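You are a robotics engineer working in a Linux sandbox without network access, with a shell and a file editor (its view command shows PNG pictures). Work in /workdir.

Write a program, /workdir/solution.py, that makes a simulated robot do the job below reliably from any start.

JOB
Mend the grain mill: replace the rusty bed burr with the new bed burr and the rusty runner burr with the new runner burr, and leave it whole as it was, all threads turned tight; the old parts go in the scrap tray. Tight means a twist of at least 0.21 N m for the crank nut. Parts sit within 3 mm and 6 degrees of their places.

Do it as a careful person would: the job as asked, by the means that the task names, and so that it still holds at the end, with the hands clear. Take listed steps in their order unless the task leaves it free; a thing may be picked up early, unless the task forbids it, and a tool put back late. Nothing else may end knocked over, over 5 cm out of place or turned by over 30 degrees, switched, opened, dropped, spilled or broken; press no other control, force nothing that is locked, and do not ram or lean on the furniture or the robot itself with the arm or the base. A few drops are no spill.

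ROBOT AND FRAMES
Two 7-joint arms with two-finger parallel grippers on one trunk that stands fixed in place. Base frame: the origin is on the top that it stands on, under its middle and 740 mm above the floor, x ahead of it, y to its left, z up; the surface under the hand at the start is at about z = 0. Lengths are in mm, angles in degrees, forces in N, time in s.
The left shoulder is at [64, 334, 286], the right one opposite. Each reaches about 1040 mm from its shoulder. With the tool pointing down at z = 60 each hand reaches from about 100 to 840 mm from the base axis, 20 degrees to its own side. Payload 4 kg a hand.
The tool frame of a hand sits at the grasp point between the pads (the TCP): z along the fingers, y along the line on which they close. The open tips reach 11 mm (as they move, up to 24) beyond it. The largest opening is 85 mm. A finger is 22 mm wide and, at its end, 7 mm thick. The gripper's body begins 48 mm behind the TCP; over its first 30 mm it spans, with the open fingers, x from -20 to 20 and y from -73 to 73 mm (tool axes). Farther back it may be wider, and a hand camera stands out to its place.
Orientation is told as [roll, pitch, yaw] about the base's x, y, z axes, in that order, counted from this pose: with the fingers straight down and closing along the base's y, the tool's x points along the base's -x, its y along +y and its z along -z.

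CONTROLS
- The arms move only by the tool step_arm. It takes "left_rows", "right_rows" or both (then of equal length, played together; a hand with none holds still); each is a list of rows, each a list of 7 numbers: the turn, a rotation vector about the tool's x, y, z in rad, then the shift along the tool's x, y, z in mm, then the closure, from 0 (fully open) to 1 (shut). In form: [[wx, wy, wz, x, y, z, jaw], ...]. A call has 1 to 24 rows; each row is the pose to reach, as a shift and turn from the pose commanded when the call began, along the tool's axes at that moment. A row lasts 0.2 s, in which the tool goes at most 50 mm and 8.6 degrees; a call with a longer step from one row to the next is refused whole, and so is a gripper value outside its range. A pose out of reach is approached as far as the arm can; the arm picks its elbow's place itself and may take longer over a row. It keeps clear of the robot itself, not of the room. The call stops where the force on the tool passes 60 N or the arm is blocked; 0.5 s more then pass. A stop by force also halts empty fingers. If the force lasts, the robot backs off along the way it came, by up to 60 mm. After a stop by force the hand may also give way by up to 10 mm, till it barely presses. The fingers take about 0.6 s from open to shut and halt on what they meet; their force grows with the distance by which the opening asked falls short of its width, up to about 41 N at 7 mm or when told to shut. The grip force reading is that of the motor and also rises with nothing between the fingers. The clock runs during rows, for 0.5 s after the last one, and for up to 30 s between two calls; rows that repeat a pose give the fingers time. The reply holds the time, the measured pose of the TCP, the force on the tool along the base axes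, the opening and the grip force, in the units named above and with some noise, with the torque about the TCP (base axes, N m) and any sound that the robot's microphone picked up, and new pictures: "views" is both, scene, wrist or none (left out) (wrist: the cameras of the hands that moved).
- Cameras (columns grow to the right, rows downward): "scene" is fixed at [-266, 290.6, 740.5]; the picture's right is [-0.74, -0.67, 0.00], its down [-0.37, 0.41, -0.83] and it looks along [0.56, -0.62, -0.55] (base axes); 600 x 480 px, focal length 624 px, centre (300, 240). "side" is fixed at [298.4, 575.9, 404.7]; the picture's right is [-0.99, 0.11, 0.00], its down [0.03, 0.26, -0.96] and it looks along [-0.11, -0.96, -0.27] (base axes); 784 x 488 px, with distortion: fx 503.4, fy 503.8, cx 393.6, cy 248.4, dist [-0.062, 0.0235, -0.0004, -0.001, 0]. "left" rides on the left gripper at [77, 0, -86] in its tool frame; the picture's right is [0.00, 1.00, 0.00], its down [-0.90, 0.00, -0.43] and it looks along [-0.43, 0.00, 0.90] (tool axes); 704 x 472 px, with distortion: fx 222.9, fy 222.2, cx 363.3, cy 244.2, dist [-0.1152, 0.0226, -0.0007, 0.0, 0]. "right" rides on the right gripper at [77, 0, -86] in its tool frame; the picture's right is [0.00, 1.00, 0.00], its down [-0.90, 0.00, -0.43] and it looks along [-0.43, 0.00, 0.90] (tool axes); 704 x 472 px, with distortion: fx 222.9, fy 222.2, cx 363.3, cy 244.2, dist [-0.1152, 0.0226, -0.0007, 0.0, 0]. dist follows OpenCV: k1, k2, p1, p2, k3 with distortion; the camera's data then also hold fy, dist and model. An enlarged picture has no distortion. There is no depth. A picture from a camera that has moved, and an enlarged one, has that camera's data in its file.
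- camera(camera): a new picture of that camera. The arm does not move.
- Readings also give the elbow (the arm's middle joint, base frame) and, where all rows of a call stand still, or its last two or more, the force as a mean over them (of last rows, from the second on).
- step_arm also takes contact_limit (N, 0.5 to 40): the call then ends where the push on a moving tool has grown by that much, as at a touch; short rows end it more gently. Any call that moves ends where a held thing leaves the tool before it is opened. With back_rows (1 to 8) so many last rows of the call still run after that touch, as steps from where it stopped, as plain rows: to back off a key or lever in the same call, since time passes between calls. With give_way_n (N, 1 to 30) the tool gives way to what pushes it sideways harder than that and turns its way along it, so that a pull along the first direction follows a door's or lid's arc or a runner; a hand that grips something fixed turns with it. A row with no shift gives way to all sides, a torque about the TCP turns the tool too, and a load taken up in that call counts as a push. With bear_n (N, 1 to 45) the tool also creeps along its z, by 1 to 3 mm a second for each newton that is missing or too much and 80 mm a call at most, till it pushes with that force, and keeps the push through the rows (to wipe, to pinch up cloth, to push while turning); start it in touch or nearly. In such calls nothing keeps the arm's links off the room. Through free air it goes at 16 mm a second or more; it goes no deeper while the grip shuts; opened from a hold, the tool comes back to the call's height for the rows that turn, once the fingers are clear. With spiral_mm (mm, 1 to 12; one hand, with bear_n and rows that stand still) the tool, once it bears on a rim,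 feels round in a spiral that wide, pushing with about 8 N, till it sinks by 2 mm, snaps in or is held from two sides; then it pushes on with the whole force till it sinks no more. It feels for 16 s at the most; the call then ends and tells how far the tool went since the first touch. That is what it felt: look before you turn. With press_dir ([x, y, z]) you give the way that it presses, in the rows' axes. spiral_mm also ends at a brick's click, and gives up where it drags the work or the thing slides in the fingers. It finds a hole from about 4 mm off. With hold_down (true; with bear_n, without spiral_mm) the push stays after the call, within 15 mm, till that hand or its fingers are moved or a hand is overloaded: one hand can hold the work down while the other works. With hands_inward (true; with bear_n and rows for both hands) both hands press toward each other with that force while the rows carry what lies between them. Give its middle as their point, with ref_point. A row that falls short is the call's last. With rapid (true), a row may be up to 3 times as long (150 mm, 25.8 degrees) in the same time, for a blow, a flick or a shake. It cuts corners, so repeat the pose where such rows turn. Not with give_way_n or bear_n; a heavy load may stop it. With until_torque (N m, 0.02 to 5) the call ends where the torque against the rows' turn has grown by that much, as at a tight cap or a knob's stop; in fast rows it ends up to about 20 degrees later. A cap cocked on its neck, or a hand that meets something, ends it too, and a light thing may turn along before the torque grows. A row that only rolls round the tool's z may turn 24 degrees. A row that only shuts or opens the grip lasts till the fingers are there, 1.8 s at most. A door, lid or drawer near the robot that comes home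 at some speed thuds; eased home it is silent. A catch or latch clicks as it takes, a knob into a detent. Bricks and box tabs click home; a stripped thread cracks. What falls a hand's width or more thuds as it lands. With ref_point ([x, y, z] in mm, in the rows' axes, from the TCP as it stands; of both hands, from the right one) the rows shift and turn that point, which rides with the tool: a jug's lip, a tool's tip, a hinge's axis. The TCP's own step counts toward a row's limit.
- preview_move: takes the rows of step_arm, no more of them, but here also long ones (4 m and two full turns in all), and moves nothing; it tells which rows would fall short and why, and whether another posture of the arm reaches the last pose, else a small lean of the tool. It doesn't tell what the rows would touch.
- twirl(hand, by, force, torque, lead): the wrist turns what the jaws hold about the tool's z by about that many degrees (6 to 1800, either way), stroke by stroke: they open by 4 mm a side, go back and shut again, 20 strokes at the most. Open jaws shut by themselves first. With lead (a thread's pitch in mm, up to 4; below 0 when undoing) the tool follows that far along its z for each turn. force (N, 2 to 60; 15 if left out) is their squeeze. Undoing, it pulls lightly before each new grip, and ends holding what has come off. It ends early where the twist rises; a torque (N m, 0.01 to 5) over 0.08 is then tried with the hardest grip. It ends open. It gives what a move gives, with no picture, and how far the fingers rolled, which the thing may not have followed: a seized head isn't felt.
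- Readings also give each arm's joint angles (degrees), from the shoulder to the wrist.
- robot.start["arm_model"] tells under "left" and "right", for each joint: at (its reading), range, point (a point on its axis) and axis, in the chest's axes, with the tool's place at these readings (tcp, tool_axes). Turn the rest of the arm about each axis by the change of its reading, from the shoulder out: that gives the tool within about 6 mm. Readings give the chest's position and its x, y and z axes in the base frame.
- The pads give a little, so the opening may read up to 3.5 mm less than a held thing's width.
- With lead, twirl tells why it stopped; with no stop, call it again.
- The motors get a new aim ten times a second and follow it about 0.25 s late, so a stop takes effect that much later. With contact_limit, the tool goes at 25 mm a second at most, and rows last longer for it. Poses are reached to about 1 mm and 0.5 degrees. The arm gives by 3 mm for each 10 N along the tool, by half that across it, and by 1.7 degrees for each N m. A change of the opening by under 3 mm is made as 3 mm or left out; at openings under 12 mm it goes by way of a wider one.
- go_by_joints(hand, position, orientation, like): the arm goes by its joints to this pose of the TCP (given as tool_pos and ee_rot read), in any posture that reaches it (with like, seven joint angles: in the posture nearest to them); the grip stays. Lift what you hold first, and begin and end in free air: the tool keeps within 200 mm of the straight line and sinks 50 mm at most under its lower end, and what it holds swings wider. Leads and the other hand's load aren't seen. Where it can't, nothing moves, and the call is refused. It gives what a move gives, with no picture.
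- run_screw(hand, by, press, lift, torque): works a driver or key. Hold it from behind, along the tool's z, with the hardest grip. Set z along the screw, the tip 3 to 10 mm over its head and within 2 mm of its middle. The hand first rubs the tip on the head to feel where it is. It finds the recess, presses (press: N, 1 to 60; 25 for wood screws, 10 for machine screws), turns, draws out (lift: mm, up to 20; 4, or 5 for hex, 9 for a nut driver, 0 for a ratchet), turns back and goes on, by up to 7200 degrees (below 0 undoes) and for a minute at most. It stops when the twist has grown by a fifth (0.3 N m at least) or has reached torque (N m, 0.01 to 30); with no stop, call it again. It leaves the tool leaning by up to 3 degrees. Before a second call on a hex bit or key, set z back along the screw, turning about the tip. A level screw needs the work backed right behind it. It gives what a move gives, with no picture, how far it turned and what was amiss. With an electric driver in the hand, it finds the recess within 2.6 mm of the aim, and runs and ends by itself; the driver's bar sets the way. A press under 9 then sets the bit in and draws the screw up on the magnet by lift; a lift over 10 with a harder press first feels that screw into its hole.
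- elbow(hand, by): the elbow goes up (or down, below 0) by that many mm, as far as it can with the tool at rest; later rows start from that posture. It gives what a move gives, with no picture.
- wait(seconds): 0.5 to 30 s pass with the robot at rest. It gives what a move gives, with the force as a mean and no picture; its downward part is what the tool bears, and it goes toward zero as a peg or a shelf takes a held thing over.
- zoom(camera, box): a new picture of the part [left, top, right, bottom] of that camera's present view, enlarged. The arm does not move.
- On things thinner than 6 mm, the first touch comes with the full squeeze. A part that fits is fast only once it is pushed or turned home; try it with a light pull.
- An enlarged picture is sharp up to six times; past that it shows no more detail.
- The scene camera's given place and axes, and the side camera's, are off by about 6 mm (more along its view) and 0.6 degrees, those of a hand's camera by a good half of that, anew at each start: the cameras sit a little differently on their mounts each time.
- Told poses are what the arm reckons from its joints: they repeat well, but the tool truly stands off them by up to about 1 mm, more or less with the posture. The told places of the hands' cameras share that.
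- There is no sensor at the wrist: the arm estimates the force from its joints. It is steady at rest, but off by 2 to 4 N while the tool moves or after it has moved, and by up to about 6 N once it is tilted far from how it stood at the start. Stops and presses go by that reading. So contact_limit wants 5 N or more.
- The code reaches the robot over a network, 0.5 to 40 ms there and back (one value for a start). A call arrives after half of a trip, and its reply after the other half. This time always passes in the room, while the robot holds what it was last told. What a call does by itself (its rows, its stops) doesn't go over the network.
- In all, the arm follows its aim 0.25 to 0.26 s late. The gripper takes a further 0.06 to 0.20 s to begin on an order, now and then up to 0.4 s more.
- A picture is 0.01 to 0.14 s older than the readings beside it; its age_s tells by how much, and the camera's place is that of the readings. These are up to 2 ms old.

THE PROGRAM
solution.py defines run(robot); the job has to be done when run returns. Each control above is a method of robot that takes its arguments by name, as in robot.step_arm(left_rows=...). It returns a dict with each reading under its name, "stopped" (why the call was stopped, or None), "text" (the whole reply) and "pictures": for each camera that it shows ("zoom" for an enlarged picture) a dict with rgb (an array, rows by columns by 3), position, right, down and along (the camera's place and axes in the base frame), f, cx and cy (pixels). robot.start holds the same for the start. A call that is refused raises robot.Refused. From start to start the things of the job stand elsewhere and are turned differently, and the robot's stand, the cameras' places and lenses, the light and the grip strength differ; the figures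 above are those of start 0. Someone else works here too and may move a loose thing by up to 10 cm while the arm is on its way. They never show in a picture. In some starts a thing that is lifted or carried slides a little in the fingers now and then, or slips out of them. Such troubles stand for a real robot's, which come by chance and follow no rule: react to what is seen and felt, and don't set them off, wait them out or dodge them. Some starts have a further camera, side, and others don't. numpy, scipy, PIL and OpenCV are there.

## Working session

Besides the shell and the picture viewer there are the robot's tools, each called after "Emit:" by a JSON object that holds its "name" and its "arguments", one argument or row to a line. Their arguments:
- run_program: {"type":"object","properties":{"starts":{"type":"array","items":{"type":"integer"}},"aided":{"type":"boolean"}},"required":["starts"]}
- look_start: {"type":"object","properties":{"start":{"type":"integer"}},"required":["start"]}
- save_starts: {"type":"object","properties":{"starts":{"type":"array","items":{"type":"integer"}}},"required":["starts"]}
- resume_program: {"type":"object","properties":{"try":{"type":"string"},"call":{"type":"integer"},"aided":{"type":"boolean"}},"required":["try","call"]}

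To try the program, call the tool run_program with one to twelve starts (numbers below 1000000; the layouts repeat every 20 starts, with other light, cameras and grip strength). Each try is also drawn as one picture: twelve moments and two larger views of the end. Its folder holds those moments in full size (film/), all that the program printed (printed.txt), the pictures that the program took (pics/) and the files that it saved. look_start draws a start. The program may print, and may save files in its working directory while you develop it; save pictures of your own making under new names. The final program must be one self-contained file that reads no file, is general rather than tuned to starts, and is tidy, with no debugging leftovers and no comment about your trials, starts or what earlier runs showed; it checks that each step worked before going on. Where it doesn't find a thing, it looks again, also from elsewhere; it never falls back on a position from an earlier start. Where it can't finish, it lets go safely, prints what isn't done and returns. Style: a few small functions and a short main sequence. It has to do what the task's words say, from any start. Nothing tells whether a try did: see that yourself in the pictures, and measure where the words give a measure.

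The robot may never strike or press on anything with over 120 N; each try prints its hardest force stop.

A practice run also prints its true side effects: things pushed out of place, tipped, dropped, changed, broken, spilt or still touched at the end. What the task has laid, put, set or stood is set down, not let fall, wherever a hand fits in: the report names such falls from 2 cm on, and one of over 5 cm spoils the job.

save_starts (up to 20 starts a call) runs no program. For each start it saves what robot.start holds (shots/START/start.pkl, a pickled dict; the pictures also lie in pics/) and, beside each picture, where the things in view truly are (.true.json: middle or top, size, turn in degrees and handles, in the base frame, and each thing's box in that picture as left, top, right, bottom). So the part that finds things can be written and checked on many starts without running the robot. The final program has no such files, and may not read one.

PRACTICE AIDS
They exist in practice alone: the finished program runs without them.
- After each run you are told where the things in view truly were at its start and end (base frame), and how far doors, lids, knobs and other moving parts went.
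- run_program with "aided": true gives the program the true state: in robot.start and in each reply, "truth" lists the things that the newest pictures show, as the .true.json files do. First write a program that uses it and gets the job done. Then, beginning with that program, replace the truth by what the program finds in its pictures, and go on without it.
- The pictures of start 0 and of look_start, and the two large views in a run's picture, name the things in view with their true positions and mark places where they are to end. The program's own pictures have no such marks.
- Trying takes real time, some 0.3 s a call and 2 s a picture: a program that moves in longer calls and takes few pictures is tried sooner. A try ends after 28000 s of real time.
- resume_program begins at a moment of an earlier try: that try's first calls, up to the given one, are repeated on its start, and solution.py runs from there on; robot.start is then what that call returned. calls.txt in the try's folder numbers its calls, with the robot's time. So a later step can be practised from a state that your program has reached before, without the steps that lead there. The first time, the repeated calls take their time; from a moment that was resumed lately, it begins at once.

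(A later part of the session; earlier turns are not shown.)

Emit:
{"name": "run_program", "arguments": {
  "starts": [241,245,246,247,248,249,251,252,230,233,235,239],
  "aided": true
}}

```text
start 241: the program ran to its end; ended at 599 s after 310 calls; force stops 0; side effects: none; picture: runs/020_start241/film.png
truly, at the start (base frame, mm): new bed burr middle [157.0, 74.0, 6.0], turned 161.0 degrees; new runner burr middle [339.0, 32.0, 34.0], turned 152.0 degrees; mill hopper middle [290.0, -130.0, 120.0], turned -90.0 degrees; mill crank middle [290.0, -171.0, 182.0], turned -90.0 degrees; crank nut middle [290.0, -130.0, 181.0], turned -90.0 degrees; rusty runner burr middle [290.0, -130.0, 138.0], turned -90.0 degrees; scrap tray top [330.0, -420.0, 4.0], turned -90.0 degrees; mill leaflet middle [593.0, -85.0, 133.0], turned -95.0 degrees; votive candle middle [420.0, 150.0, 20.0], turned 101.0 degrees
truly, at the end (base frame, mm): new bed burr middle [157.0, 74.0, 6.0], turned 161.0 degrees; new runner burr middle [339.0, 32.0, 34.0], turned 152.0 degrees; mill hopper middle [290.0, -130.0, 120.0], turned -90.0 degrees; mill crank middle [290.0, -171.0, 182.0], turned -89.0 degrees; crank nut middle [126.0, -130.0, 8.0], turned -7.0 degrees; rusty runner burr middle [290.0, -130.0, 138.0], turned -90.0 degrees; scrap tray top [330.0, -420.0, 4.0], turned -90.0 degrees; scrap tray middle [330.0, -420.0, 11.0], turned -90.0 degrees; votive candle middle [420.0, 150.0, 20.0], turned 101.0 degrees
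ok take_off crank nut 191.2
the crank nut was shoved
ok against crank nut 257.6
ok recover crank nut 301.5
the crank nut had to be pushed clear
ok drag crank nut 340.3
the crank nut had to be pushed clear
ok drag crank nut 396.5
the crank nut is not where it was
the crank nut was shoved
ok against crank nut 540.6
ok recover crank nut 598.6

start 245: the program ran to its end; ended at 602 s after 258 calls; force stops 0; side effects: none; picture: runs/020_start245/film.png
truly, at the start (base frame, mm): new bed burr middle [214.0, -25.0, 6.0], turned -20.0 degrees; new runner burr middle [33.0, -121.0, 34.0], turned 72.0 degrees; mill hopper middle [190.0, -180.0, 120.0], turned -90.0 degrees; mill crank middle [190.0, -221.0, 182.0], turned -90.0 degrees; crank nut middle [190.0, -180.0, 181.0], turned -90.0 degrees; rusty runner burr middle [190.0, -180.0, 138.0], turned -90.0 degrees; scrap tray top [230.0, -470.0, 4.0], turned -90.0 degrees; mill leaflet middle [479.0, -185.0, 133.0], turned -92.0 degrees; votive candle middle [320.0, 100.0, 20.0], turned 101.0 degrees; scrap tray middle [230.0, -470.0, 11.0], turned -90.0 degrees
truly, at the end (base frame, mm): new bed burr middle [214.0, -25.0, 6.0], turned -20.0 degrees; new runner burr middle [33.0, -121.0, 34.0], turned 72.0 degrees; mill hopper middle [190.0, -180.0, 120.0], turned -90.0 degrees; mill crank middle [190.0, -221.0, 182.0], turned -89.0 degrees; crank nut middle [301.0, -31.0, 8.0], turned -40.0 degrees; rusty runner burr middle [190.0, -180.0, 138.0], turned -90.0 degrees; scrap tray top [230.0, -470.0, 4.0], turned -90.0 degrees; votive candle middle [320.0, 100.0, 20.0], turned 101.0 degrees; mill leaflet middle [479.0, -185.0, 133.0], turned -92.0 degrees; stoneware mug middle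 [320.0, 280.0, 46.0], turned 166.0 degrees
ok take_off crank nut 194.5
the right arm was held up on its way
FAILED overturn crank nut harness: no overturn
the crank nut was shoved
ok against crank nut 474.9
the crank nut had to be pushed clear
ok recover crank nut 601.5

start 246: the program ran to its end; ended at 733 s after 353 calls; force stops 0; side effects: none; picture: runs/020_start246/film.png
truly, at the start (base frame, mm): new bed burr middle [43.0, -205.0, 6.0], turned -35.0 degrees; new runner burr middle [234.0, -192.0, 34.0], turned -39.0 degrees; mill hopper middle [140.0, -80.0, 120.0], turned -90.0 degrees; mill crank middle [140.0, -121.0, 182.0], turned -90.0 degrees; crank nut middle [140.0, -80.0, 181.0], turned -90.0 degrees; rusty runner burr middle [140.0, -80.0, 138.0], turned -90.0 degrees; scrap tray top [180.0, -370.0, 4.0], turned -90.0 degrees; mill leaflet middle [426.0, -17.0, 133.0], turned -88.0 degrees
truly, at the end (base frame, mm): new bed burr middle [43.0, -205.0, 6.0], turned -35.0 degrees; new runner burr middle [234.0, -192.0, 34.0], turned -39.0 degrees; mill hopper middle [140.0, -80.0, 120.0], turned -90.0 degrees; mill crank middle [140.0, -121.0, 182.0], turned -89.0 degrees; crank nut middle [377.0, -357.0, 15.0], turned -116.0 degrees; rusty runner burr middle [140.0, -80.0, 138.0], turned -90.0 degrees; scrap tray top [180.0, -370.0, 4.0], turned -90.0 degrees; scrap tray middle [180.0, -370.0, 11.0], turned -90.0 degrees; mill leaflet middle [426.0, -17.0, 133.0], turned -88.0 degrees
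ok take_off crank nut 186.6
ok on_edge crank nut 228.2
the crank nut was shoved
ok against crank nut 354.2
the crank nut had to be pushed clear
FAILED recover crank nut the time is up

start 247: the program ran to its end; ended at 640 s after 344 calls; force stops 0; side effects: mill scrap was pushed out of place; picture: runs/020_start247/film.png
truly, at the start (base frame, mm): new bed burr middle [209.0, 154.0, 6.0], turned -74.0 degrees; new runner burr middle [363.0, -14.0, 34.0], turned -140.0 degrees; mill hopper middle [240.0, -130.0, 120.0], turned -90.0 degrees; mill crank middle [240.0, -171.0, 182.0], turned -90.0 degrees; crank nut middle [240.0, -130.0, 181.0], turned -90.0 degrees; rusty runner burr middle [240.0, -130.0, 138.0], turned -90.0 degrees; scrap tray top [280.0, -420.0, 4.0], turned -90.0 degrees; mill leaflet middle [564.0, -152.0, 133.0], turned -90.0 degrees; votive candle middle [370.0, 150.0, 20.0], turned 101.0 degrees
truly, at the end (base frame, mm): new bed burr middle [209.0, 154.0, 6.0], turned -74.0 degrees; new runner burr middle [363.0, -14.0, 34.0], turned -140.0 degrees; mill hopper middle [241.0, -130.0, 120.0], turned -19.0 degrees; mill crank middle [265.0, -164.0, 181.0], turned -53.0 degrees; crank nut middle [277.0, 44.0, 8.0], turned -4.0 degrees; rusty runner burr middle [239.0, -130.0, 138.0], turned -53.0 degrees; scrap tray top [359.0, -199.0, 13.0], turned -107.0 degrees; votive candle middle [370.0, 150.0, 20.0], turned 101.0 degrees; scrap tray middle [360.0, -199.0, 20.0], turned -107.0 degrees; stoneware mug middle [370.0, 330.0, 46.0], turned 166.0 degrees; mill leaflet middle [572.0, -153.0, 133.0], turned -91.0 degrees
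ok take_off crank nut 190.7
the crank nut was shoved
ok against crank nut 251.4
ok recover crank nut 319.6
the crank nut was shoved
ok against crank nut 380.6
the crank nut could not be gripped
the crank nut slipped in the fingers
something lies where the crank nut was to go
something lies where the crank nut was to go
ok recover crank nut 639.3

start 248: the program ran to its end; ended at 429 s after 200 calls; force stops 0; side effects: none; picture: runs/020_start248/film.png
truly, at the start (base frame, mm): new bed burr middle [69.0, 142.0, 6.0], turned 174.0 degrees; new runner burr middle [262.0, 114.0, 34.0], turned 20.0 degrees; mill hopper middle [140.0, -30.0, 120.0], turned -90.0 degrees; mill crank middle [140.0, -71.0, 182.0], turned -90.0 degrees; crank nut middle [140.0, -30.0, 181.0], turned -90.0 degrees; rusty runner burr middle [140.0, -30.0, 138.0], turned -90.0 degrees; scrap tray top [180.0, -320.0, 4.0], turned -90.0 degrees; mill leaflet middle [425.0, -139.0, 133.0], turned -88.0 degrees
truly, at the end (base frame, mm): new bed burr middle [69.0, 142.0, 6.0], turned 174.0 degrees; new runner burr middle [262.0, 114.0, 34.0], turned 20.0 degrees; mill hopper middle [140.0, -30.0, 120.0], turned -90.0 degrees; mill crank middle [140.0, -71.0, 182.0], turned -89.0 degrees; crank nut middle [375.0, 169.0, 8.0], turned -15.0 degrees; rusty runner burr middle [140.0, -30.0, 138.0], turned -90.0 degrees; scrap tray top [180.0, -320.0, 4.0], turned -90.0 degrees; votive candle middle [270.0, 250.0, 20.0], turned 101.0 degrees; stoneware mug middle [270.0, 430.0, 46.0], turned 166.0 degrees; mill leaflet middle [425.0, -139.0, 133.0], turned -88.0 degrees
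ok take_off crank nut 191.3
ok on_edge crank nut 235.0
FAILED against crank nut harness: cannot shove
ok recover crank nut 428.5

start 249: the program ran to its end; ended at 741 s after 336 calls; force stops 0; side effects: none; picture: runs/020_start249/film.png
truly, at the start (base frame, mm): new bed burr middle [156.0, 249.0, 6.0], turned 57.0 degrees; new runner burr middle [292.0, 77.0, 34.0], turned 176.0 degrees; mill hopper middle [240.0, -80.0, 120.0], turned -90.0 degrees; mill crank middle [240.0, -121.0, 182.0], turned -90.0 degrees; crank nut middle [240.0, -80.0, 181.0], turned -90.0 degrees; rusty runner burr middle [240.0, -80.0, 138.0], turned -90.0 degrees; scrap tray top [280.0, -370.0, 4.0], turned -90.0 degrees; mill leaflet middle [462.0, -72.0, 133.0], turned -90.0 degrees; scrap tray middle [280.0, -370.0, 11.0], turned -90.0 degrees; votive candle middle [370.0, 200.0, 20.0], turned 101.0 degrees
truly, at the end (base frame, mm): new bed burr middle [156.0, 249.0, 6.0], turned 57.0 degrees; new runner burr middle [292.0, 77.0, 34.0], turned 176.0 degrees; mill hopper middle [240.0, -80.0, 120.0], turned -90.0 degrees; mill crank middle [240.0, -121.0, 182.0], turned -89.0 degrees; crank nut middle [526.0, 269.0, 8.0], turned 115.0 degrees; rusty runner burr middle [240.0, -80.0, 138.0], turned -90.0 degrees; scrap tray top [280.0, -370.0, 4.0], turned -90.0 degrees; votive candle middle [370.0, 200.0, 20.0], turned 101.0 degrees; stoneware mug middle [370.0, 380.0, 46.0], turned 166.0 degrees; mill leaflet middle [462.0, -72.0, 133.0], turned -90.0 degrees
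ok take_off crank nut 201.2
ok overturn crank nut 369.2
the crank nut could not be gripped
the crank nut was shoved
ok against crank nut 623.2
FAILED recover crank nut the time is up

start 251: the program ran to its end; ended at 628 s after 288 calls; force stops 0; side effects: none; picture: runs/020_start251/film.png
truly, at the start (base frame, mm): new bed burr middle [163.0, 293.0, 6.0], turned -118.0 degrees; new runner burr middle [409.0, 211.0, 34.0], turned 39.0 degrees; mill hopper middle [340.0, 70.0, 120.0], turned -90.0 degrees; mill crank middle [340.0, 29.0, 182.0], turned -90.0 degrees; crank nut middle [340.0, 70.0, 181.0], turned -90.0 degrees; rusty runner burr middle [340.0, 70.0, 138.0], turned -90.0 degrees; scrap tray top [380.0, -220.0, 4.0], turned -90.0 degrees; mill leaflet middle [607.0, -46.0, 133.0], turned -99.0 degrees; scrap tray middle [380.0, -220.0, 11.0], turned -90.0 degrees
truly, at the end (base frame, mm): new bed burr middle [163.0, 293.0, 6.0], turned -118.0 degrees; new runner burr middle [409.0, 211.0, 34.0], turned 39.0 degrees; mill hopper middle [340.0, 70.0, 120.0], turned -90.0 degrees; mill crank middle [340.0, 29.0, 182.0], turned -89.0 degrees; crank nut middle [63.0, 11.0, 8.0], turned -5.0 degrees; rusty runner burr middle [340.0, 70.0, 138.0], turned -90.0 degrees; scrap tray top [380.0, -220.0, 4.0], turned -90.0 degrees; scrap tray middle [380.0, -220.0, 11.0], turned -90.0 degrees
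ok take_off crank nut 185.7
the crank nut was shoved
ok against crank nut 245.6
ok recover crank nut 312.4
the crank nut was shoved
FAILED against crank nut lost crank nut

start 252: the program ran to its end; ended at 724 s after 391 calls; force stops 0; side effects: none; picture: runs/020_start252/film.png
truly, at the start (base frame, mm): new bed burr middle [154.0, 90.0, 6.0], turned 110.0 degrees; new runner burr middle [373.0, 27.0, 34.0], turned 127.0 degrees; mill hopper middle [290.0, -130.0, 120.0], turned -90.0 degrees; mill crank middle [290.0, -171.0, 182.0], turned -90.0 degrees; crank nut middle [290.0, -130.0, 181.0], turned -90.0 degrees; rusty runner burr middle [290.0, -130.0, 138.0], turned -90.0 degrees; scrap tray top [330.0, -420.0, 4.0], turned -90.0 degrees; mill leaflet middle [557.0, -136.0, 133.0], turned -82.0 degrees; scrap tray middle [330.0, -420.0, 11.0], turned -90.0 degrees; votive candle middle [420.0, 150.0, 20.0], turned 101.0 degrees
truly, at the end (base frame, mm): new bed burr middle [154.0, 90.0, 6.0], turned 110.0 degrees; new runner burr middle [373.0, 27.0, 34.0], turned 127.0 degrees; mill hopper middle [290.0, -130.0, 120.0], turned -90.0 degrees; mill crank middle [290.0, -171.0, 180.0], turned -90.0 degrees; crank nut middle [255.0, -564.0, 8.0], turned -139.0 degrees; rusty runner burr middle [290.0, -129.0, 138.0], turned -90.0 degrees; scrap tray top [330.0, -420.0, 4.0], turned -90.0 degrees; scrap tray middle [330.0, -420.0, 11.0], turned -90.0 degrees; mill leaflet middle [557.0, -136.0, 133.0], turned -82.0 degrees
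ok take_off crank nut 198.4
FAILED on_edge crank nut harness: no edge
the crank nut is not where it was
the crank nut slipped in the fingers
the crank nut was shoved
ok against crank nut 427.6
ok recover crank nut 489.8
the left arm was held up on its way
ok on_edge crank nut 610.3
the crank nut slipped in the fingers
the crank nut slipped in the fingers
FAILED against crank nut the time is up

start 230: the program ran to its end; ended at 463 s after 217 calls; force stops 0; side effects: none; picture: runs/020_start230/film.png
truly, at the start (base frame, mm): new bed burr middle [301.0, -46.0, 6.0], turned 107.0 degrees; new runner burr middle [237.0, 106.0, 34.0], turned 99.0 degrees; mill hopper middle [240.0, -180.0, 120.0], turned -90.0 degrees; mill crank middle [240.0, -221.0, 182.0], turned -90.0 degrees; crank nut middle [240.0, -180.0, 181.0], turned -90.0 degrees; rusty runner burr middle [240.0, -180.0, 138.0], turned -90.0 degrees; scrap tray top [280.0, -470.0, 4.0], turned -90.0 degrees; mill leaflet middle [553.0, -103.0, 133.0], turned -91.0 degrees
truly, at the end (base frame, mm): new bed burr middle [301.0, -46.0, 6.0], turned 107.0 degrees; new runner burr middle [237.0, 106.0, 34.0], turned 99.0 degrees; mill hopper middle [240.0, -180.0, 120.0], turned -90.0 degrees; mill crank middle [240.0, -221.0, 182.0], turned -89.0 degrees; crank nut middle [175.0, -5.0, 8.0], turned 0.0 degrees; rusty runner burr middle [240.0, -180.0, 138.0], turned -90.0 degrees; scrap tray top [280.0, -470.0, 4.0], turned -90.0 degrees; votive candle middle [370.0, 100.0, 20.0], turned 101.0 degrees; stoneware mug middle [370.0, 280.0, 46.0], turned 166.0 degrees; mill leaflet middle [553.0, -103.0, 133.0], turned -91.0 degrees
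ok take_off crank nut 192.5
FAILED overturn crank nut harness: no overturn
the crank nut was shoved
ok against crank nut 336.4
the crank nut had to be pushed clear
ok drag crank nut 397.1
ok recover crank nut 462.3

start 233: the program ran to its end; ended at 710 s after 389 calls; force stops 0; side effects: mill scrap was pushed out of place; picture: runs/020_start233/film.png
truly, at the start (base frame, mm): new bed burr middle [106.0, 87.0, 6.0], turned -92.0 degrees; new runner burr middle [274.0, 69.0, 34.0], turned -26.0 degrees; mill hopper middle [190.0, -80.0, 120.0], turned -90.0 degrees; mill crank middle [190.0, -121.0, 182.0], turned -90.0 degrees; crank nut middle [190.0, -80.0, 181.0], turned -90.0 degrees; rusty runner burr middle [190.0, -80.0, 138.0], turned -90.0 degrees; scrap tray top [230.0, -370.0, 4.0], turned -90.0 degrees; mill leaflet middle [505.0, 44.0, 133.0], turned -88.0 degrees; scrap tray middle [230.0, -370.0, 11.0], turned -90.0 degrees
truly, at the end (base frame, mm): new bed burr middle [106.0, 87.0, 6.0], turned -92.0 degrees; new runner burr middle [274.0, 69.0, 34.0], turned -26.0 degrees; mill hopper middle [190.0, -80.0, 120.0], turned -90.0 degrees; mill crank middle [190.0, -121.0, 182.0], turned -89.0 degrees; crank nut middle [325.0, -80.0, 8.0], turned 95.0 degrees; rusty runner burr middle [190.0, -80.0, 138.0], turned -90.0 degrees; scrap tray top [220.0, -230.0, 13.0], turned -147.0 degrees; scrap tray middle [221.0, -231.0, 20.0], turned -147.0 degrees; mill leaflet middle [505.0, 44.0, 133.0], turned -88.0 degrees; votive candle middle [320.0, 200.0, 20.0], turned 101.0 degrees
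ok take_off crank nut 188.0
ok on_edge crank nut 223.7
the crank nut was shoved
ok against crank nut 302.3
the crank nut slipped in the fingers
the crank nut could not be gripped
something lies where the crank nut was to go
ok recover crank nut 537.4
ok on_edge crank nut 570.8
the crank nut was shoved
ok against crank nut 650.2
ok recover crank nut 709.4

start 235: the program ran to its end; ended at 178 s after 89 calls; force stops 0; side effects: none; picture: runs/020_start235/film.png
truly, at the start (base frame, mm): new bed burr middle [238.0, 116.0, 6.0], turned 53.0 degrees; new runner burr middle [157.0, 26.0, 34.0], turned -99.0 degrees; mill hopper middle [240.0, -130.0, 120.0], turned -90.0 degrees; mill crank middle [240.0, -171.0, 182.0], turned -90.0 degrees; crank nut middle [240.0, -130.0, 181.0], turned -90.0 degrees; rusty runner burr middle [240.0, -130.0, 138.0], turned -90.0 degrees; scrap tray top [280.0, -420.0, 4.0], turned -90.0 degrees; mill leaflet middle [481.0, -212.0, 133.0], turned -86.0 degrees; scrap tray middle [280.0, -420.0, 11.0], turned -90.0 degrees; votive candle middle [370.0, 150.0, 20.0], turned 101.0 degrees
truly, at the end (base frame, mm): new bed burr middle [601.0, 119.0, 6.0], turned 131.0 degrees; new runner burr middle [249.0, 44.0, 34.0], turned -87.0 degrees; mill hopper middle [240.0, -130.0, 120.0], turned -90.0 degrees; mill crank middle [240.0, -171.0, 182.0], turned -90.0 degrees; crank nut middle [240.0, -130.0, 181.0], turned -90.0 degrees; rusty runner burr middle [240.0, -130.0, 138.0], turned -90.0 degrees; scrap tray top [280.0, -420.0, 4.0], turned -90.0 degrees; votive candle middle [370.0, 150.0, 20.0], turned 101.0 degrees; stoneware mug middle [370.0, 330.0, 46.0], turned 166.0 degrees; mill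 leaflet middle [481.0, -212.0, 133.0], turned -86.0 degrees
FAILED against new bed burr harness: cannot place
ok recover new bed burr 102.0
FAILED against new runner burr harness: cannot place
ok recover new runner burr 141.0
FAILED against new bed burr harness: cannot place
ok recover new bed burr 175.8

start 239: the program ran to its end; ended at 609 s after 268 calls; force stops 0; side effects: none; picture: runs/020_start239/film.png
truly, at the start (base frame, mm): new bed burr middle [282.0, 278.0, 6.0], turned -164.0 degrees; new runner burr middle [215.0, 111.0, 34.0], turned 46.0 degrees; mill hopper middle [340.0, -30.0, 120.0], turned -90.0 degrees; mill crank middle [340.0, -71.0, 182.0], turned -90.0 degrees; crank nut middle [340.0, -30.0, 181.0], turned -90.0 degrees; rusty runner burr middle [340.0, -30.0, 138.0], turned -90.0 degrees; scrap tray top [380.0, -320.0, 4.0], turned -90.0 degrees; mill leaflet middle [605.0, -64.0, 133.0], turned -98.0 degrees; votive candle middle [470.0, 250.0, 20.0], turned 101.0 degrees; scrap tray middle [380.0, -320.0, 11.0], turned -90.0 degrees
truly, at the end (base frame, mm): new bed burr middle [269.0, 218.0, 6.0], turned -153.0 degrees; new runner burr middle [215.0, 111.0, 34.0], turned 46.0 degrees; mill hopper middle [340.0, -30.0, 120.0], turned -90.0 degrees; mill crank middle [109.0, -150.0, 20.0], turned -73.0 degrees; crank nut middle [175.0, -55.0, 8.0], turned 119.0 degrees; rusty runner burr middle [339.0, -30.0, 138.0], turned -89.0 degrees; scrap tray top [380.0, -320.0, 4.0], turned -90.0 degrees; scrap tray middle [380.0, -320.0, 11.0], turned -90.0 degrees; mill leaflet middle [605.0, -64.0, 133.0], turned -98.0 degrees; votive candle middle [470.0, 250.0, 20.0], turned 101.0 degrees
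the new bed burr had to be pushed clear
ok drag new bed burr 106.4
ok take_off crank nut 257.7
ok take_off crank 281.8
the crank had to be pushed clear
ok drag crank 324.4
the crank had to be pushed clear
ok drag crank 386.4
the crank nut had to be pushed clear
ok drag crank nut 449.4
ok on_edge crank nut 507.2
the crank nut had to be pushed clear
ok drag crank nut 567.5
ok recover crank nut 608.2
```

```bash
cd /workdir && cat lg.py | head -30; awk '/SHOVED tray/,0' runs/020_start247/log.txt | grep -v "^preview\|^travel\|pic #" | sed 's/ q \[.*\]//' | cut -c1-190 | head -70
```

```text
import sys,re
# lg.py run from_call to_call [all]
run=sys.argv[1]; a=int(sys.argv[2]); b=int(sys.argv[3]); full=len(sys.argv)>4; n=0
for l in open(f'runs/{run}/log.txt'):
    m=re.match(r'\s*(?:pic )?#(\d+)',l)
    if m: n=int(m.group(1))
    if not a<=n<=b or 'pic #' in l or l.startswith('preview') and 'every row is in' in l: continue
    if l.startswith('  #') and not full and not re.search('contact_limit|bear_n|until|stopped|elbow|sound|heard',l): continue
    l=re.sub(r'\[\d+\] ','',l.rstrip(),count=1).replace(', ',',').replace('stopped in row','STOP').replace('contact_limit','cl').replace('(left hand): the force on the tool changed by as much as was asked','').replace('; the commanded pose is now the measured one','').replace('np.float64','').replace(' step_ ',' ')
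    print(l[:260])
SHOVED tray (304.7 -278.7 0.0 y-20.0 l0.0) by 20
MISHAP the crank nut was shoved
try 46.9 [-76. 552. 250. -38.   0.   0.]
  #185 [1735] t359.6 l step_ 19  p [193.3, -206.2, 250.0] r [0.0, -0.1, 66.0] F [0.0, 1.1, 0.6] Tz -0.02 w 84.8 gf 0.0  
tray again 0.34 steel 0.75 (271.5 -386.0 0.0 y92.3 l0.0)
try 46.7 [-61. 552. 250.  38.   0.   0.]
  #188 [1755] t363.8 l step_ 12  p [324.0, -154.1, 249.6] r [-0.1, -0.1, 156.4] F [-0.8, 0.1, -1.8] Tz -0.04 w 84.8 gf 0.1  
tray again 0.72 steel 1.00 (281.1 -417.3 0.0 y89.1 l0.0)
likely crank nut 0.67 [ 302. -302.   12.] TRUE (305.0 -308.0 0.5 y-170 l0)
try 46.9 [-76. 555. 250. -38.   0.   0.]
  #191 [1809] t374.0 l step_ 12  p [190.8, -209.1, 250.1] r [-0.1, 0.0, 65.8] F [0.3, -0.4, -0.8] Tz -0.07 w 84.8 gf 0.1  
try 46.7 [-62. 555. 250.  38.   0.   0.]
  #194 [1821] t377.1 l step_ 12  p [323.3, -157.7, 249.9] r [0.2, 0.0, 156.2] F [0.3, 0.2, 0.1] Tz 0.0 w 84.8 gf 0.1  
try 42.1 [-61. 427. 250. -53.  35.   0.]
  #197 [1834] t380.6 l step_ 13  p [263.9, -44.4, 250.3] r [0.1, 35.0, 65.8] F [2.1, 0.1, -0.4] Tz -0.32 w 84.8 gf 0.0  
free fits 0.369 0.64 (301.3 -306.6 0.0 y-24.9 l0.0) 0.288 0.44 (301.6 -306.6 15.0 y94.6 l180.0) 0.370 0.65 (299.8 -307.2 -0.9 y-117.3 l6.9)
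examined crank nut 0.64 [ 302. -302.   12.] (301.3 -306.6 0.0 y-24.9 l0.0) middle [ 301. -307.    8.] {'name': 'crank nut', 'centre': [305.0, -308.0, 8.0], 'size': [29.0, 29.0, 15.0], 'yaw':
FOUND crank nut err 4.0 lean err 0.0 (301.3 -306.6 0.0 y-20.0 l0.0) {'name': 'crank nut', 'centre': [305.0, -308.0, 8.0], 'size': [29.0, 29.0, 15.0], 'yaw': -170.0, 'tilt': 0, 'foot_top_z': 
===== recover crank nut after call 198 t 380.6
plan crank nut left grips 9 pairs 207
try 26.4 [-69. 681.  27.  69.   0.   0.] [-69. 493. 202.   9.   0.   0.]
  #201 [1939] t404.8 l step_ 22  p [301.9, -306.8, 156.7] r [-0.1, 0.1, -179.8] F [0.7, 0.2, -0.7] Tz -0.03 w 44.9 gf 0.1  
  #202 [1942] t405.7 l step_ 2  p [301.2, -306.8, 107.4] r [-0.1, 0.0, -179.9] F [0.8, 0.2, 0.9] Tz 0.02 w 44.9 gf 0.0  
sight crank nut 0.52 (303.0 -307.5 0.0 y-20.0 l0.0) TRUE (305.0 -308.0 0.5 y-170 l0)
  #204 [1948] t406.7 l step_ 1  p [303.3, -307.4, 108.2] r [-0.1, 0.1, 179.5] F [-0.2, 0.1, -0.2] Tz -0.01 w 44.9 gf 0.1  
  #205 [1962] t410.6 l step_ 17 contact_limit=8 p [302.9, -307.2, 26.8] r [0.2, -0.4, -179.9] F [0.6, 0.0, 0.0] Tz 0.01 w 44.9 gf 0.1  
  #206 [1992] t416.3 l step_ 2  p [302.9, -307.0, 26.8] r [0.1, -0.3, -179.9] F [0.0, 0.2, 0.9] Tz 0.03 w 31.7 gf 41.7  
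  #207 [1997] t417.4 l step_ 2  p [302.9, -307.0, 26.8] r [0.1, -0.3, -179.9] F [0.4, -0.4, 0.0] Tz -0.02 w 44.9 gf 0.0  
  #208 [2000] t418.5 l step_ 2  p [303.0, -307.1, 61.6] r [0.0, -0.3, -179.9] F [0.3, 0.5, -1.5] Tz -0.04 w 44.6 gf 0.1  
plan crank nut left grips 11 pairs 253
try 25.5 [ -69.  682.   28. -101.    0.    0.] [-69. 493. 202.   9.   0.   0.]
  #212 [2017] t423.9 l step_ 22  p [302.7, -307.1, 104.0] r [-0.1, 0.0, 32.3] F [0.4, 1.2, -0.8] Tz -0.03 w 44.9 gf 0.1  
  #213 [2021] t425.0 l step_ 3  p [303.1, -308.6, 108.8] r [-0.3, -0.4, 9.8] F [-0.1, -0.9, 0.3] Tz -0.03 w 44.9 gf 0.1  
sight crank nut 0.50 (302.0 -305.4 0.0 y-20.0 l0.0) TRUE (305.0 -306.0 0.5 y-169 l0)
  #215 [2027] t426.0 l step_ 1  p [301.6, -304.7, 106.0] r [0.1, 0.3, 10.4] F [0.4, -1.0, -0.1] Tz 0.1 w 44.6 gf 0.2  
  #216 [2039] t429.7 l step_ 16 contact_limit=8 p [302.5, -305.8, 27.7] r [0.1, 0.3, 9.9] F [1.2, 0.7, -0.8] Tz 0.07 w 44.6 gf 0.1  
  #217 [2067] t435.4 l step_ 2  p [302.6, -305.7, 28.2] r [0.1, 0.2, 9.9] F [1.0, 1.2, 1.4] Tz 0.11 w 32.0 gf 41.8  
  #218 [2072] t436.6 l step_ 2  p [302.6, -305.7, 28.0] r [0.2, 0.2, 9.9] F [1.0, 0.6, -0.2] Tz 0.08 w 45.2 gf 0.1  
  #219 [2075] t437.5 l step_ 2  p [302.0, -305.2, 63.1] r [0.1, 0.2, 9.9] F [0.5, -0.5, -1.0] Tz 0.0 w 45.2 gf 0.1  
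plan crank nut left grips 8 pairs 184
try 16.1 [-69. 680.  28.  49.   0.   0.] [-69. 493. 202.   9.   0.   0.]
  #223 [2095] t442.9 l step_ 22  p [302.1, -306.0, 107.7] r [0.1, 0.2, 159.9] F [-0.8, -0.3, -0.1] Tz -0.02 w 45.2 gf 0.1  
sight crank nut 0.53 (303.4 -303.5 0.0 y-20.0 l0.0) TRUE (305.0 -304.0 0.5 y-168 l0)
  #225 [2102] t444.0 l step_ 1  p [303.6, -303.7, 107.1] r [-0.1, -0.1, 160.1] F [0.2, -0.7, -0.4] Tz 0.01 w 45.2 gf 0.0  
  #226 [2116] t447.8 l step_ 16 contact_limit=8 p [302.4, -306.4, 42.6] r [0.7, 0.0, 159.8] F [1.2, -0.7, 1.1] Tz 0.03 w 45.2 gf 0.1 stopped in row 16 (left hand): the force on the tool chan
  #227 [2120] t448.7 l step_ 2  p [302.7, -305.8, 76.9] r [0.6, 0.1, 159.9] F [0.7, 1.9, -1.9] Tz -0.05 w 45.2 gf 0.1  
plan crank nut left grips 7 pairs 161
try 20.1 [-69. 679.  28. -21.   0.   0.] [-69. 493. 202.   9.   0.   0.]
  #231 [2129] t451.4 l step_ 10  p [302.7, -303.7, 107.7] r [0.3, -0.2, 89.9] F [1.4, -0.2, -2.1] Tz -0.04 w 45.2 gf 0.0  
sight crank nut 0.52 (302.6 -303.5 0.0 y-20.0 l0.0) TRUE (305.0 -304.0 0.5 y-168 l0)
  #233 [2136] t452.5 l step_ 1  p [303.0, -303.9, 106.7] r [0.0, 0.2, 90.0] F [0.4, 0.2, -1.1] Tz -0.02 w 45.2 gf 0.1  
  #234 [2147] t456.2 l step_ 16 contact_limit=8 p [303.8, -303.3, 42.6] r [-0.5, 0.0, 90.1] F [0.6, -0.5, -0.3] Tz 0.02 w 45.2 gf 0.1 stopped in row 16 (left hand): the force on the tool cha
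  #235 [2151] t457.1 l step_ 2  p [302.9, -302.9, 78.0] r [-0.4, 0.0, 90.0] F [0.7, -0.3, -2.2] Tz -0.08 w 45.2 gf 0.0  
MISHAP the crank nut could not be gripped
try 46.9 [-76. 556. 250. -38.   0.   0.]
  #239 [2165] t460.1 l step_ 11  p [191.6, -210.6, 249.8] r [0.2, 0.0, 65.9] F [0.2, 0.5, -1.1] Tz -0.02 w 85.1 gf 0.1  
tray again 0.57 steel 1.00 (294.8 -419.7 0.0 y100.3 l0.0)
try 46.7 [-62. 556. 250.  38.   0.   0.]
  #243 [2184] t463.9 l step_ 12  p [323.2, -158.9, 250.3] r [0.1, -0.2, 155.9] F [1.2, 0.7, -1.1] Tz -0.08 w 85.1 gf 0.1  
tray again 0.72 steel 1.00 (298.7 -419.1 0.0 y99.3 l0.0)
likely crank nut 0.69 [ 302. -300.   12.] TRUE (305.0 -304.0 0.5 y-168 l0)
try 46.9 [-76. 552. 250. -38.   0.   0.]
  #247 [2227] t473.4 l step_ 12  p [191.1, -207.0, 249.5] r [-0.4, -0.1, 66.0] F [0.8, -0.1, -0.9] Tz -0.04 w 85.1 gf 0.0  
try 46.7 [-62. 552. 250.  38.   0.   0.]
  #251 [2238] t476.4 l step_ 12  p [322.9, -155.5, 249.6] r [0.0, -0.2, 156.5] F [-0.1, 0.2, -1.2] Tz 0.03 w 85.1 gf 0.0  
try 42.1 [-61. 424. 250. -53.  35.  -0.]
  #255 [2254] t479.8 l step_ 13  p [263.8, -41.7, 250.1] r [-0.4, 35.0, 65.4] F [-0.3, -0.8, -0.6] Tz -0.04 w 85.1 gf 0.0  
free fits 0.230 0.37 (301.8 -303.1 15.0 y40.1 l180.0) 0.273 0.50 (301.9 -302.6 0.0 y-18.2 l0.0) 0.288 0.52 (301.3 -302.3 -1.7 y-2.0 l4.2)
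examined crank nut 0.50 [ 302. -300.   12.] (301.9 -302.6 0.0 y-18.2 l0.0) middle [ 302. -303.    8.] {'name': 'crank nut', 'centre': [305.0, -304.0, 8.0], 'size': [29.0, 29.0, 15.0], 'yaw':
FOUND crank nut err 3.4 lean err 0.0 (301.9 -302.6 0.0 y-20.0 l0.0) {'name': 'crank nut', 'centre': [305.0, -304.0, 8.0], 'size': [29.0, 29.0, 15.0], 'yaw': -168.0, 'tilt': 0, 'foot_top_z': 
```

View /workdir/runs/020_start247/film.png

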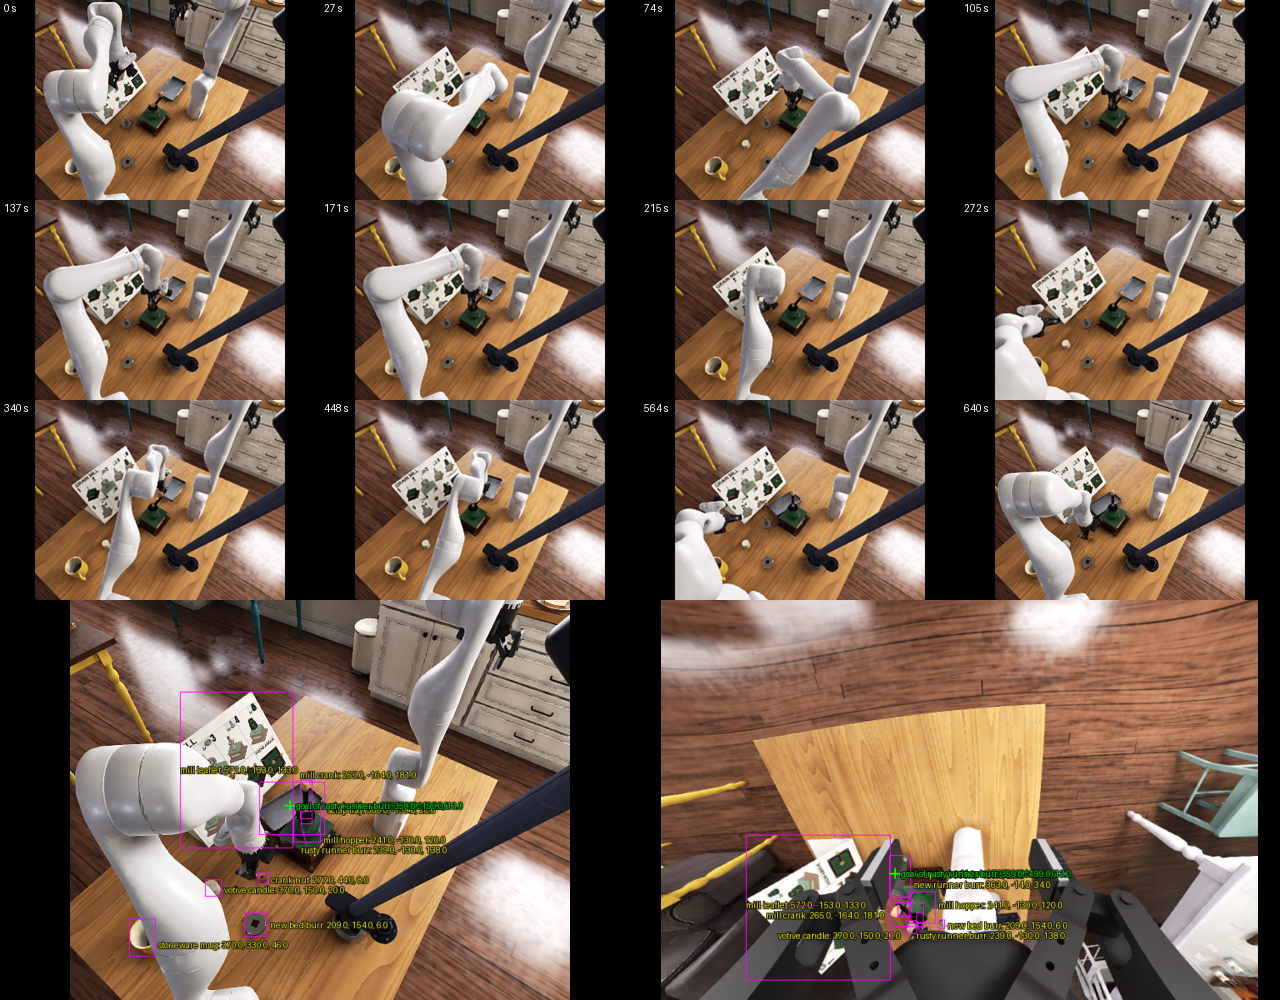

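```bash
cd /workdir && for s in 241 239 230 245 246; do echo "=== $s"; grep -h -B5 "^nudged" runs/020_start$s/log.txt | grep "^nudged\|contact_limit\|bear_n" | sed 's/ q \[.*\]//; s/ r \[[^]]*\]//; s/stopped in row/STOP/; s/(left hand).*//' | cut -c1-200; grep -h "^FOUND\|^WRONG\|^NOTFOUND\|^SHOVED" runs/020_start$s/log.txt | cut -c1-150; done
```

```text
=== 241
  #152 [1561] t311.7 l step_ 19 contact_limit=8 p [126.3, -128.9, 40.8] F [0.4, 0.1, 2.4] Tz 0.05 w 0.0 gf 34.1 STOP 19 
  #153 [1591] t317.0 l step_ 24 bear_n=8 p [144.4, -63.6, 40.8] F [-1.3, -2.2, 9.0] Tz 0.01 w 0.0 gf 33.2  
nudged by [18. 68.  0.] left at z 34 from (125.0 -129.2 0.0 y-100.0 l0.0)
  #174 [1814] t366.7 l step_ 18 contact_limit=8 p [144.6, -63.0, 40.8] F [-0.7, -0.4, 4.1] Tz 0.05 w 0.0 gf 33.1 STOP 18 
  #175 [1844] t372.1 l step_ 24 bear_n=8 p [154.4, -26.6, 40.7] F [-1.8, -3.2, 7.8] Tz 0.04 w 0.0 gf 32.6  
nudged by [10. 39.  0.] left at z 34 from (143.2 -63.2 0.0 y-100.0 l0.0)
SHOVED mx (400.0 -80.4 0.0 y30.0 l0.0) by 21
FOUND crank nut err 0.8 lean err 0.0 (378.5 -85.6 0.0 y30.0 l0.0) {'name': 'crank nut', 'centre': [379.0, -86.0, 8.0], 'size': [29.0, 29.0, 15.0], 'ya
FOUND crank nut err 1.2 lean err 0.0 (143.2 -63.2 0.0 y-100.0 l0.0) {'name': 'crank nut', 'centre': [144.0, -64.0, 8.0], 'size': [29.0, 29.0, 15.0], '
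FOUND crank nut err 1.2 lean err 0.0 (152.9 -25.8 0.0 y-100.0 l0.0) {'name': 'crank nut', 'centre': [154.0, -26.0, 8.0], 'size': [29.0, 29.0, 15.0], '
FOUND crank nut err 1.4 lean err 0.0 (222.2 41.0 0.0 y-100.0 l0.0) {'name': 'crank nut', 'centre': [223.0, 40.0, 8.0], 'size': [29.0, 29.0, 15.0], 'ya
SHOVED my (239.9 -14.7 0.0 y140.0 l0.0) by 20
FOUND crank nut err 1.3 lean err 0.0 (244.5 -34.9 0.0 y140.0 l0.0) {'name': 'crank nut', 'centre': [245.0, -36.0, 8.0], 'size': [29.0, 29.0, 15.0], 'y
=== 239
  #27 [404] t76.3 l step_ 19 contact_limit=8 p [288.8, 277.6, 38.0] F [-0.1, -1.2, 1.4] Tz 0.03 w 0.0 gf 29.7 STOP 19 
  #28 [435] t81.7 l step_ 24 bear_n=8 p [270.9, 210.5, 31.3] F [0.7, 4.4, 9.4] Tz -0.16 w 0.0 gf 30.1  
nudged by [-18. -68.   0.] left at z 33 from (282.0 277.8 0.0 y16.7 l0.0)
  #134 [1439] t292.9 l step_ 19 contact_limit=8 p [198.9, -162.6, 35.9] F [0.2, 0.8, 1.2] Tz 0.06 w 0.0 gf 26.6 STOP 19 
  #135 [1467] t298.3 l step_ 24 bear_n=8 p [131.2, -164.6, 35.9] F [3.0, 0.2, 8.4] Tz -0.21 w 0.0 gf 27.2  
nudged by [-70.   0.   0.] left at z 31 from (194.5 -141.1 0.0 y-79.9 l0.0)
  #157 [1733] t358.3 l step_ 19 contact_limit=8 p [139.4, -171.9, 31.0] F [0.4, 1.3, 2.2] Tz 0.1 w 0.0 gf 27.0  
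  #158 [1745] t360.6 l step_ 9 contact_limit=16 p [111.3, -143.6, 30.9] F [1.4, 0.0, 1.8] Tz -0.14 w 0.0 gf 26.9  
nudged by [-28.  28.   0.] left at z 31 from (125.0 -140.9 0.0 y-72.8 l0.0)
  #180 [2028] t419.1 l step_ 18 contact_limit=8 p [173.9, -78.4, 40.9] F [-1.3, 1.7, 1.2] Tz -0.04 w 0.0 gf 29.3 STOP 18 
  #181 [2059] t424.4 l step_ 24 bear_n=8 p [191.8, -13.8, 41.0] F [-1.2, -1.7, 7.9] Tz -0.2 w 0.0 gf 26.5  
nudged by [18. 68.  0.] left at z 34 from (174.2 -80.0 0.0 y-80.0 l0.0)
  #229 [2559] t537.0 l step_ 18 contact_limit=8 p [376.2, 186.5, 38.8] F [0.4, 0.4, 1.3] Tz 0.01 w 0.0 gf 27.1 STOP 18 
  #230 [2585] t542.3 l step_ 24 bear_n=8 p [328.2, 137.2, 39.0] F [2.3, 2.3, 8.5] Tz -0.16 w 0.0 gf 26.8  
nudged by [-49. -49.   0.] left at z 32 from (379.5 190.4 0.0 y-20.0 l0.0)
FOUND new bed burr err 0.8 lean err 0.0 (269.8 217.8 0.0 y25.8 l0.0) {'name': 'new bed burr', 'centre': [269.0, 218.0, 6.0], 'size': [58.0, 58.0, 12.0
FOUND crank err 1.4 lean err 0.0 (125.0 -140.9 0.0 y-72.8 l0.0) {'name': 'mill crank', 'centre': [138.0, -179.0, 20.0], 'size': [112.0, 30.0, 40.0], '
FOUND crank err 1.1 lean err 0.0 (96.6 -112.0 0.0 y-72.6 l0.0) {'name': 'mill crank', 'centre': [109.0, -150.0, 20.0], 'size': [112.0, 30.0, 40.0], 'y
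FOUND crank nut err 1.2 lean err 0.0 (192.6 -13.0 0.0 y-80.0 l0.0) {'name': 'crank nut', 'centre': [193.0, -12.0, 8.0], 'size': [29.0, 29.0, 15.0], 'y
FOUND crank nut err 0.5 lean err 0.0 (330.0 141.9 0.0 y-20.0 l0.0) {'name': 'crank nut', 'centre': [330.0, 142.0, 8.0], 'size': [29.0, 29.0, 15.0], 'y
=== 230
  #163 [1761] t365.1 l step_ 18 contact_limit=8 p [202.0, -76.4, 40.8] F [0.7, 0.0, 0.3] Tz 0.12 w 0.0 gf 27.6 STOP 18 
  #164 [1786] t370.4 l step_ 24 bear_n=8 p [219.4, -11.5, 26.0] F [-0.1, -3.4, 6.5] Tz 0.12 w 0.0 gf 30.3  
nudged by [18. 68.  0.] left at z 34 from (192.3 -85.8 0.0 y50.0 l0.0)
SHOVED my (190.5 -65.3 0.0 y50.0 l0.0) by 20
FOUND crank nut err 0.6 lean err 0.0 (192.3 -85.8 0.0 y50.0 l0.0) {'name': 'crank nut', 'centre': [192.0, -86.0, 8.0], 'size': [29.0, 29.0, 15.0], 'ya
FOUND crank nut err 0.6 lean err 0.0 (190.3 -84.8 0.0 y50.0 l0.0) {'name': 'crank nut', 'centre': [190.0, -85.0, 8.0], 'size': [29.0, 29.0, 15.0], 'ya
=== 245
  #219 [2401] t530.1 l step_ 19 contact_limit=8 p [282.8, -186.4, 28.8] F [0.9, -0.4, -0.3] Tz 0.11 w 0.0 gf 28.2  
  #220 [2424] t535.5 l step_ 21 contact_limit=16 p [282.3, -84.1, 28.5] F [2.0, 1.1, 0.9] Tz 0.01 w 0.0 gf 28.3  
nudged by [  0. 103.   0.] left at z 30 from (277.6 -122.7 15.2 y-178.0 l92.1)
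SHOVED mx (297.9 -121.6 14.6 y178.4 l90.0) by 20
FOUND crank nut err 1.5 lean err 2.1 (277.6 -122.7 15.2 y-178.0 l92.1) {'name': 'crank nut', 'centre': [279.0, -130.0, 14.0], 'size': [29.0, 29.0, 15.
FOUND crank nut err 1.8 lean err 0.0 (267.3 -49.7 0.0 y-178.0 l0.0) {'name': 'crank nut', 'centre': [269.0, -50.0, 8.0], 'size': [29.0, 29.0, 15.0], '
=== 246
  #167 [1889] t403.1 l step_ 19 contact_limit=8 p [151.2, 19.6, 29.4] F [0.8, 1.1, 0.4] Tz 0.01 w 0.0 gf 25.2  
  #168 [1909] t407.2 l step_ 18 contact_limit=16 p [236.6, 19.7, 29.5] F [-1.5, 1.4, -0.5] Tz 0.09 w 0.0 gf 26.0  
nudged by [85.  0.  0.] left at z 30 from (194.8 14.6 14.6 y80.6 l90.0)
SHOVED my (197.5 34.2 14.6 y89.4 l90.0) by 19
FOUND crank nut err 2.0 lean err 0.0 (194.8 14.6 14.6 y80.6 l90.0) {'name': 'crank nut', 'centre': [188.0, 14.0, 14.0], 'size': [29.0, 29.0, 15.0], 'y
FOUND crank nut err 2.0 lean err 0.0 (257.7 10.1 14.6 y67.9 l90.0) {'name': 'crank nut', 'centre': [251.0, 11.0, 14.0], 'size': [29.0, 29.0, 15.0], 'y
```

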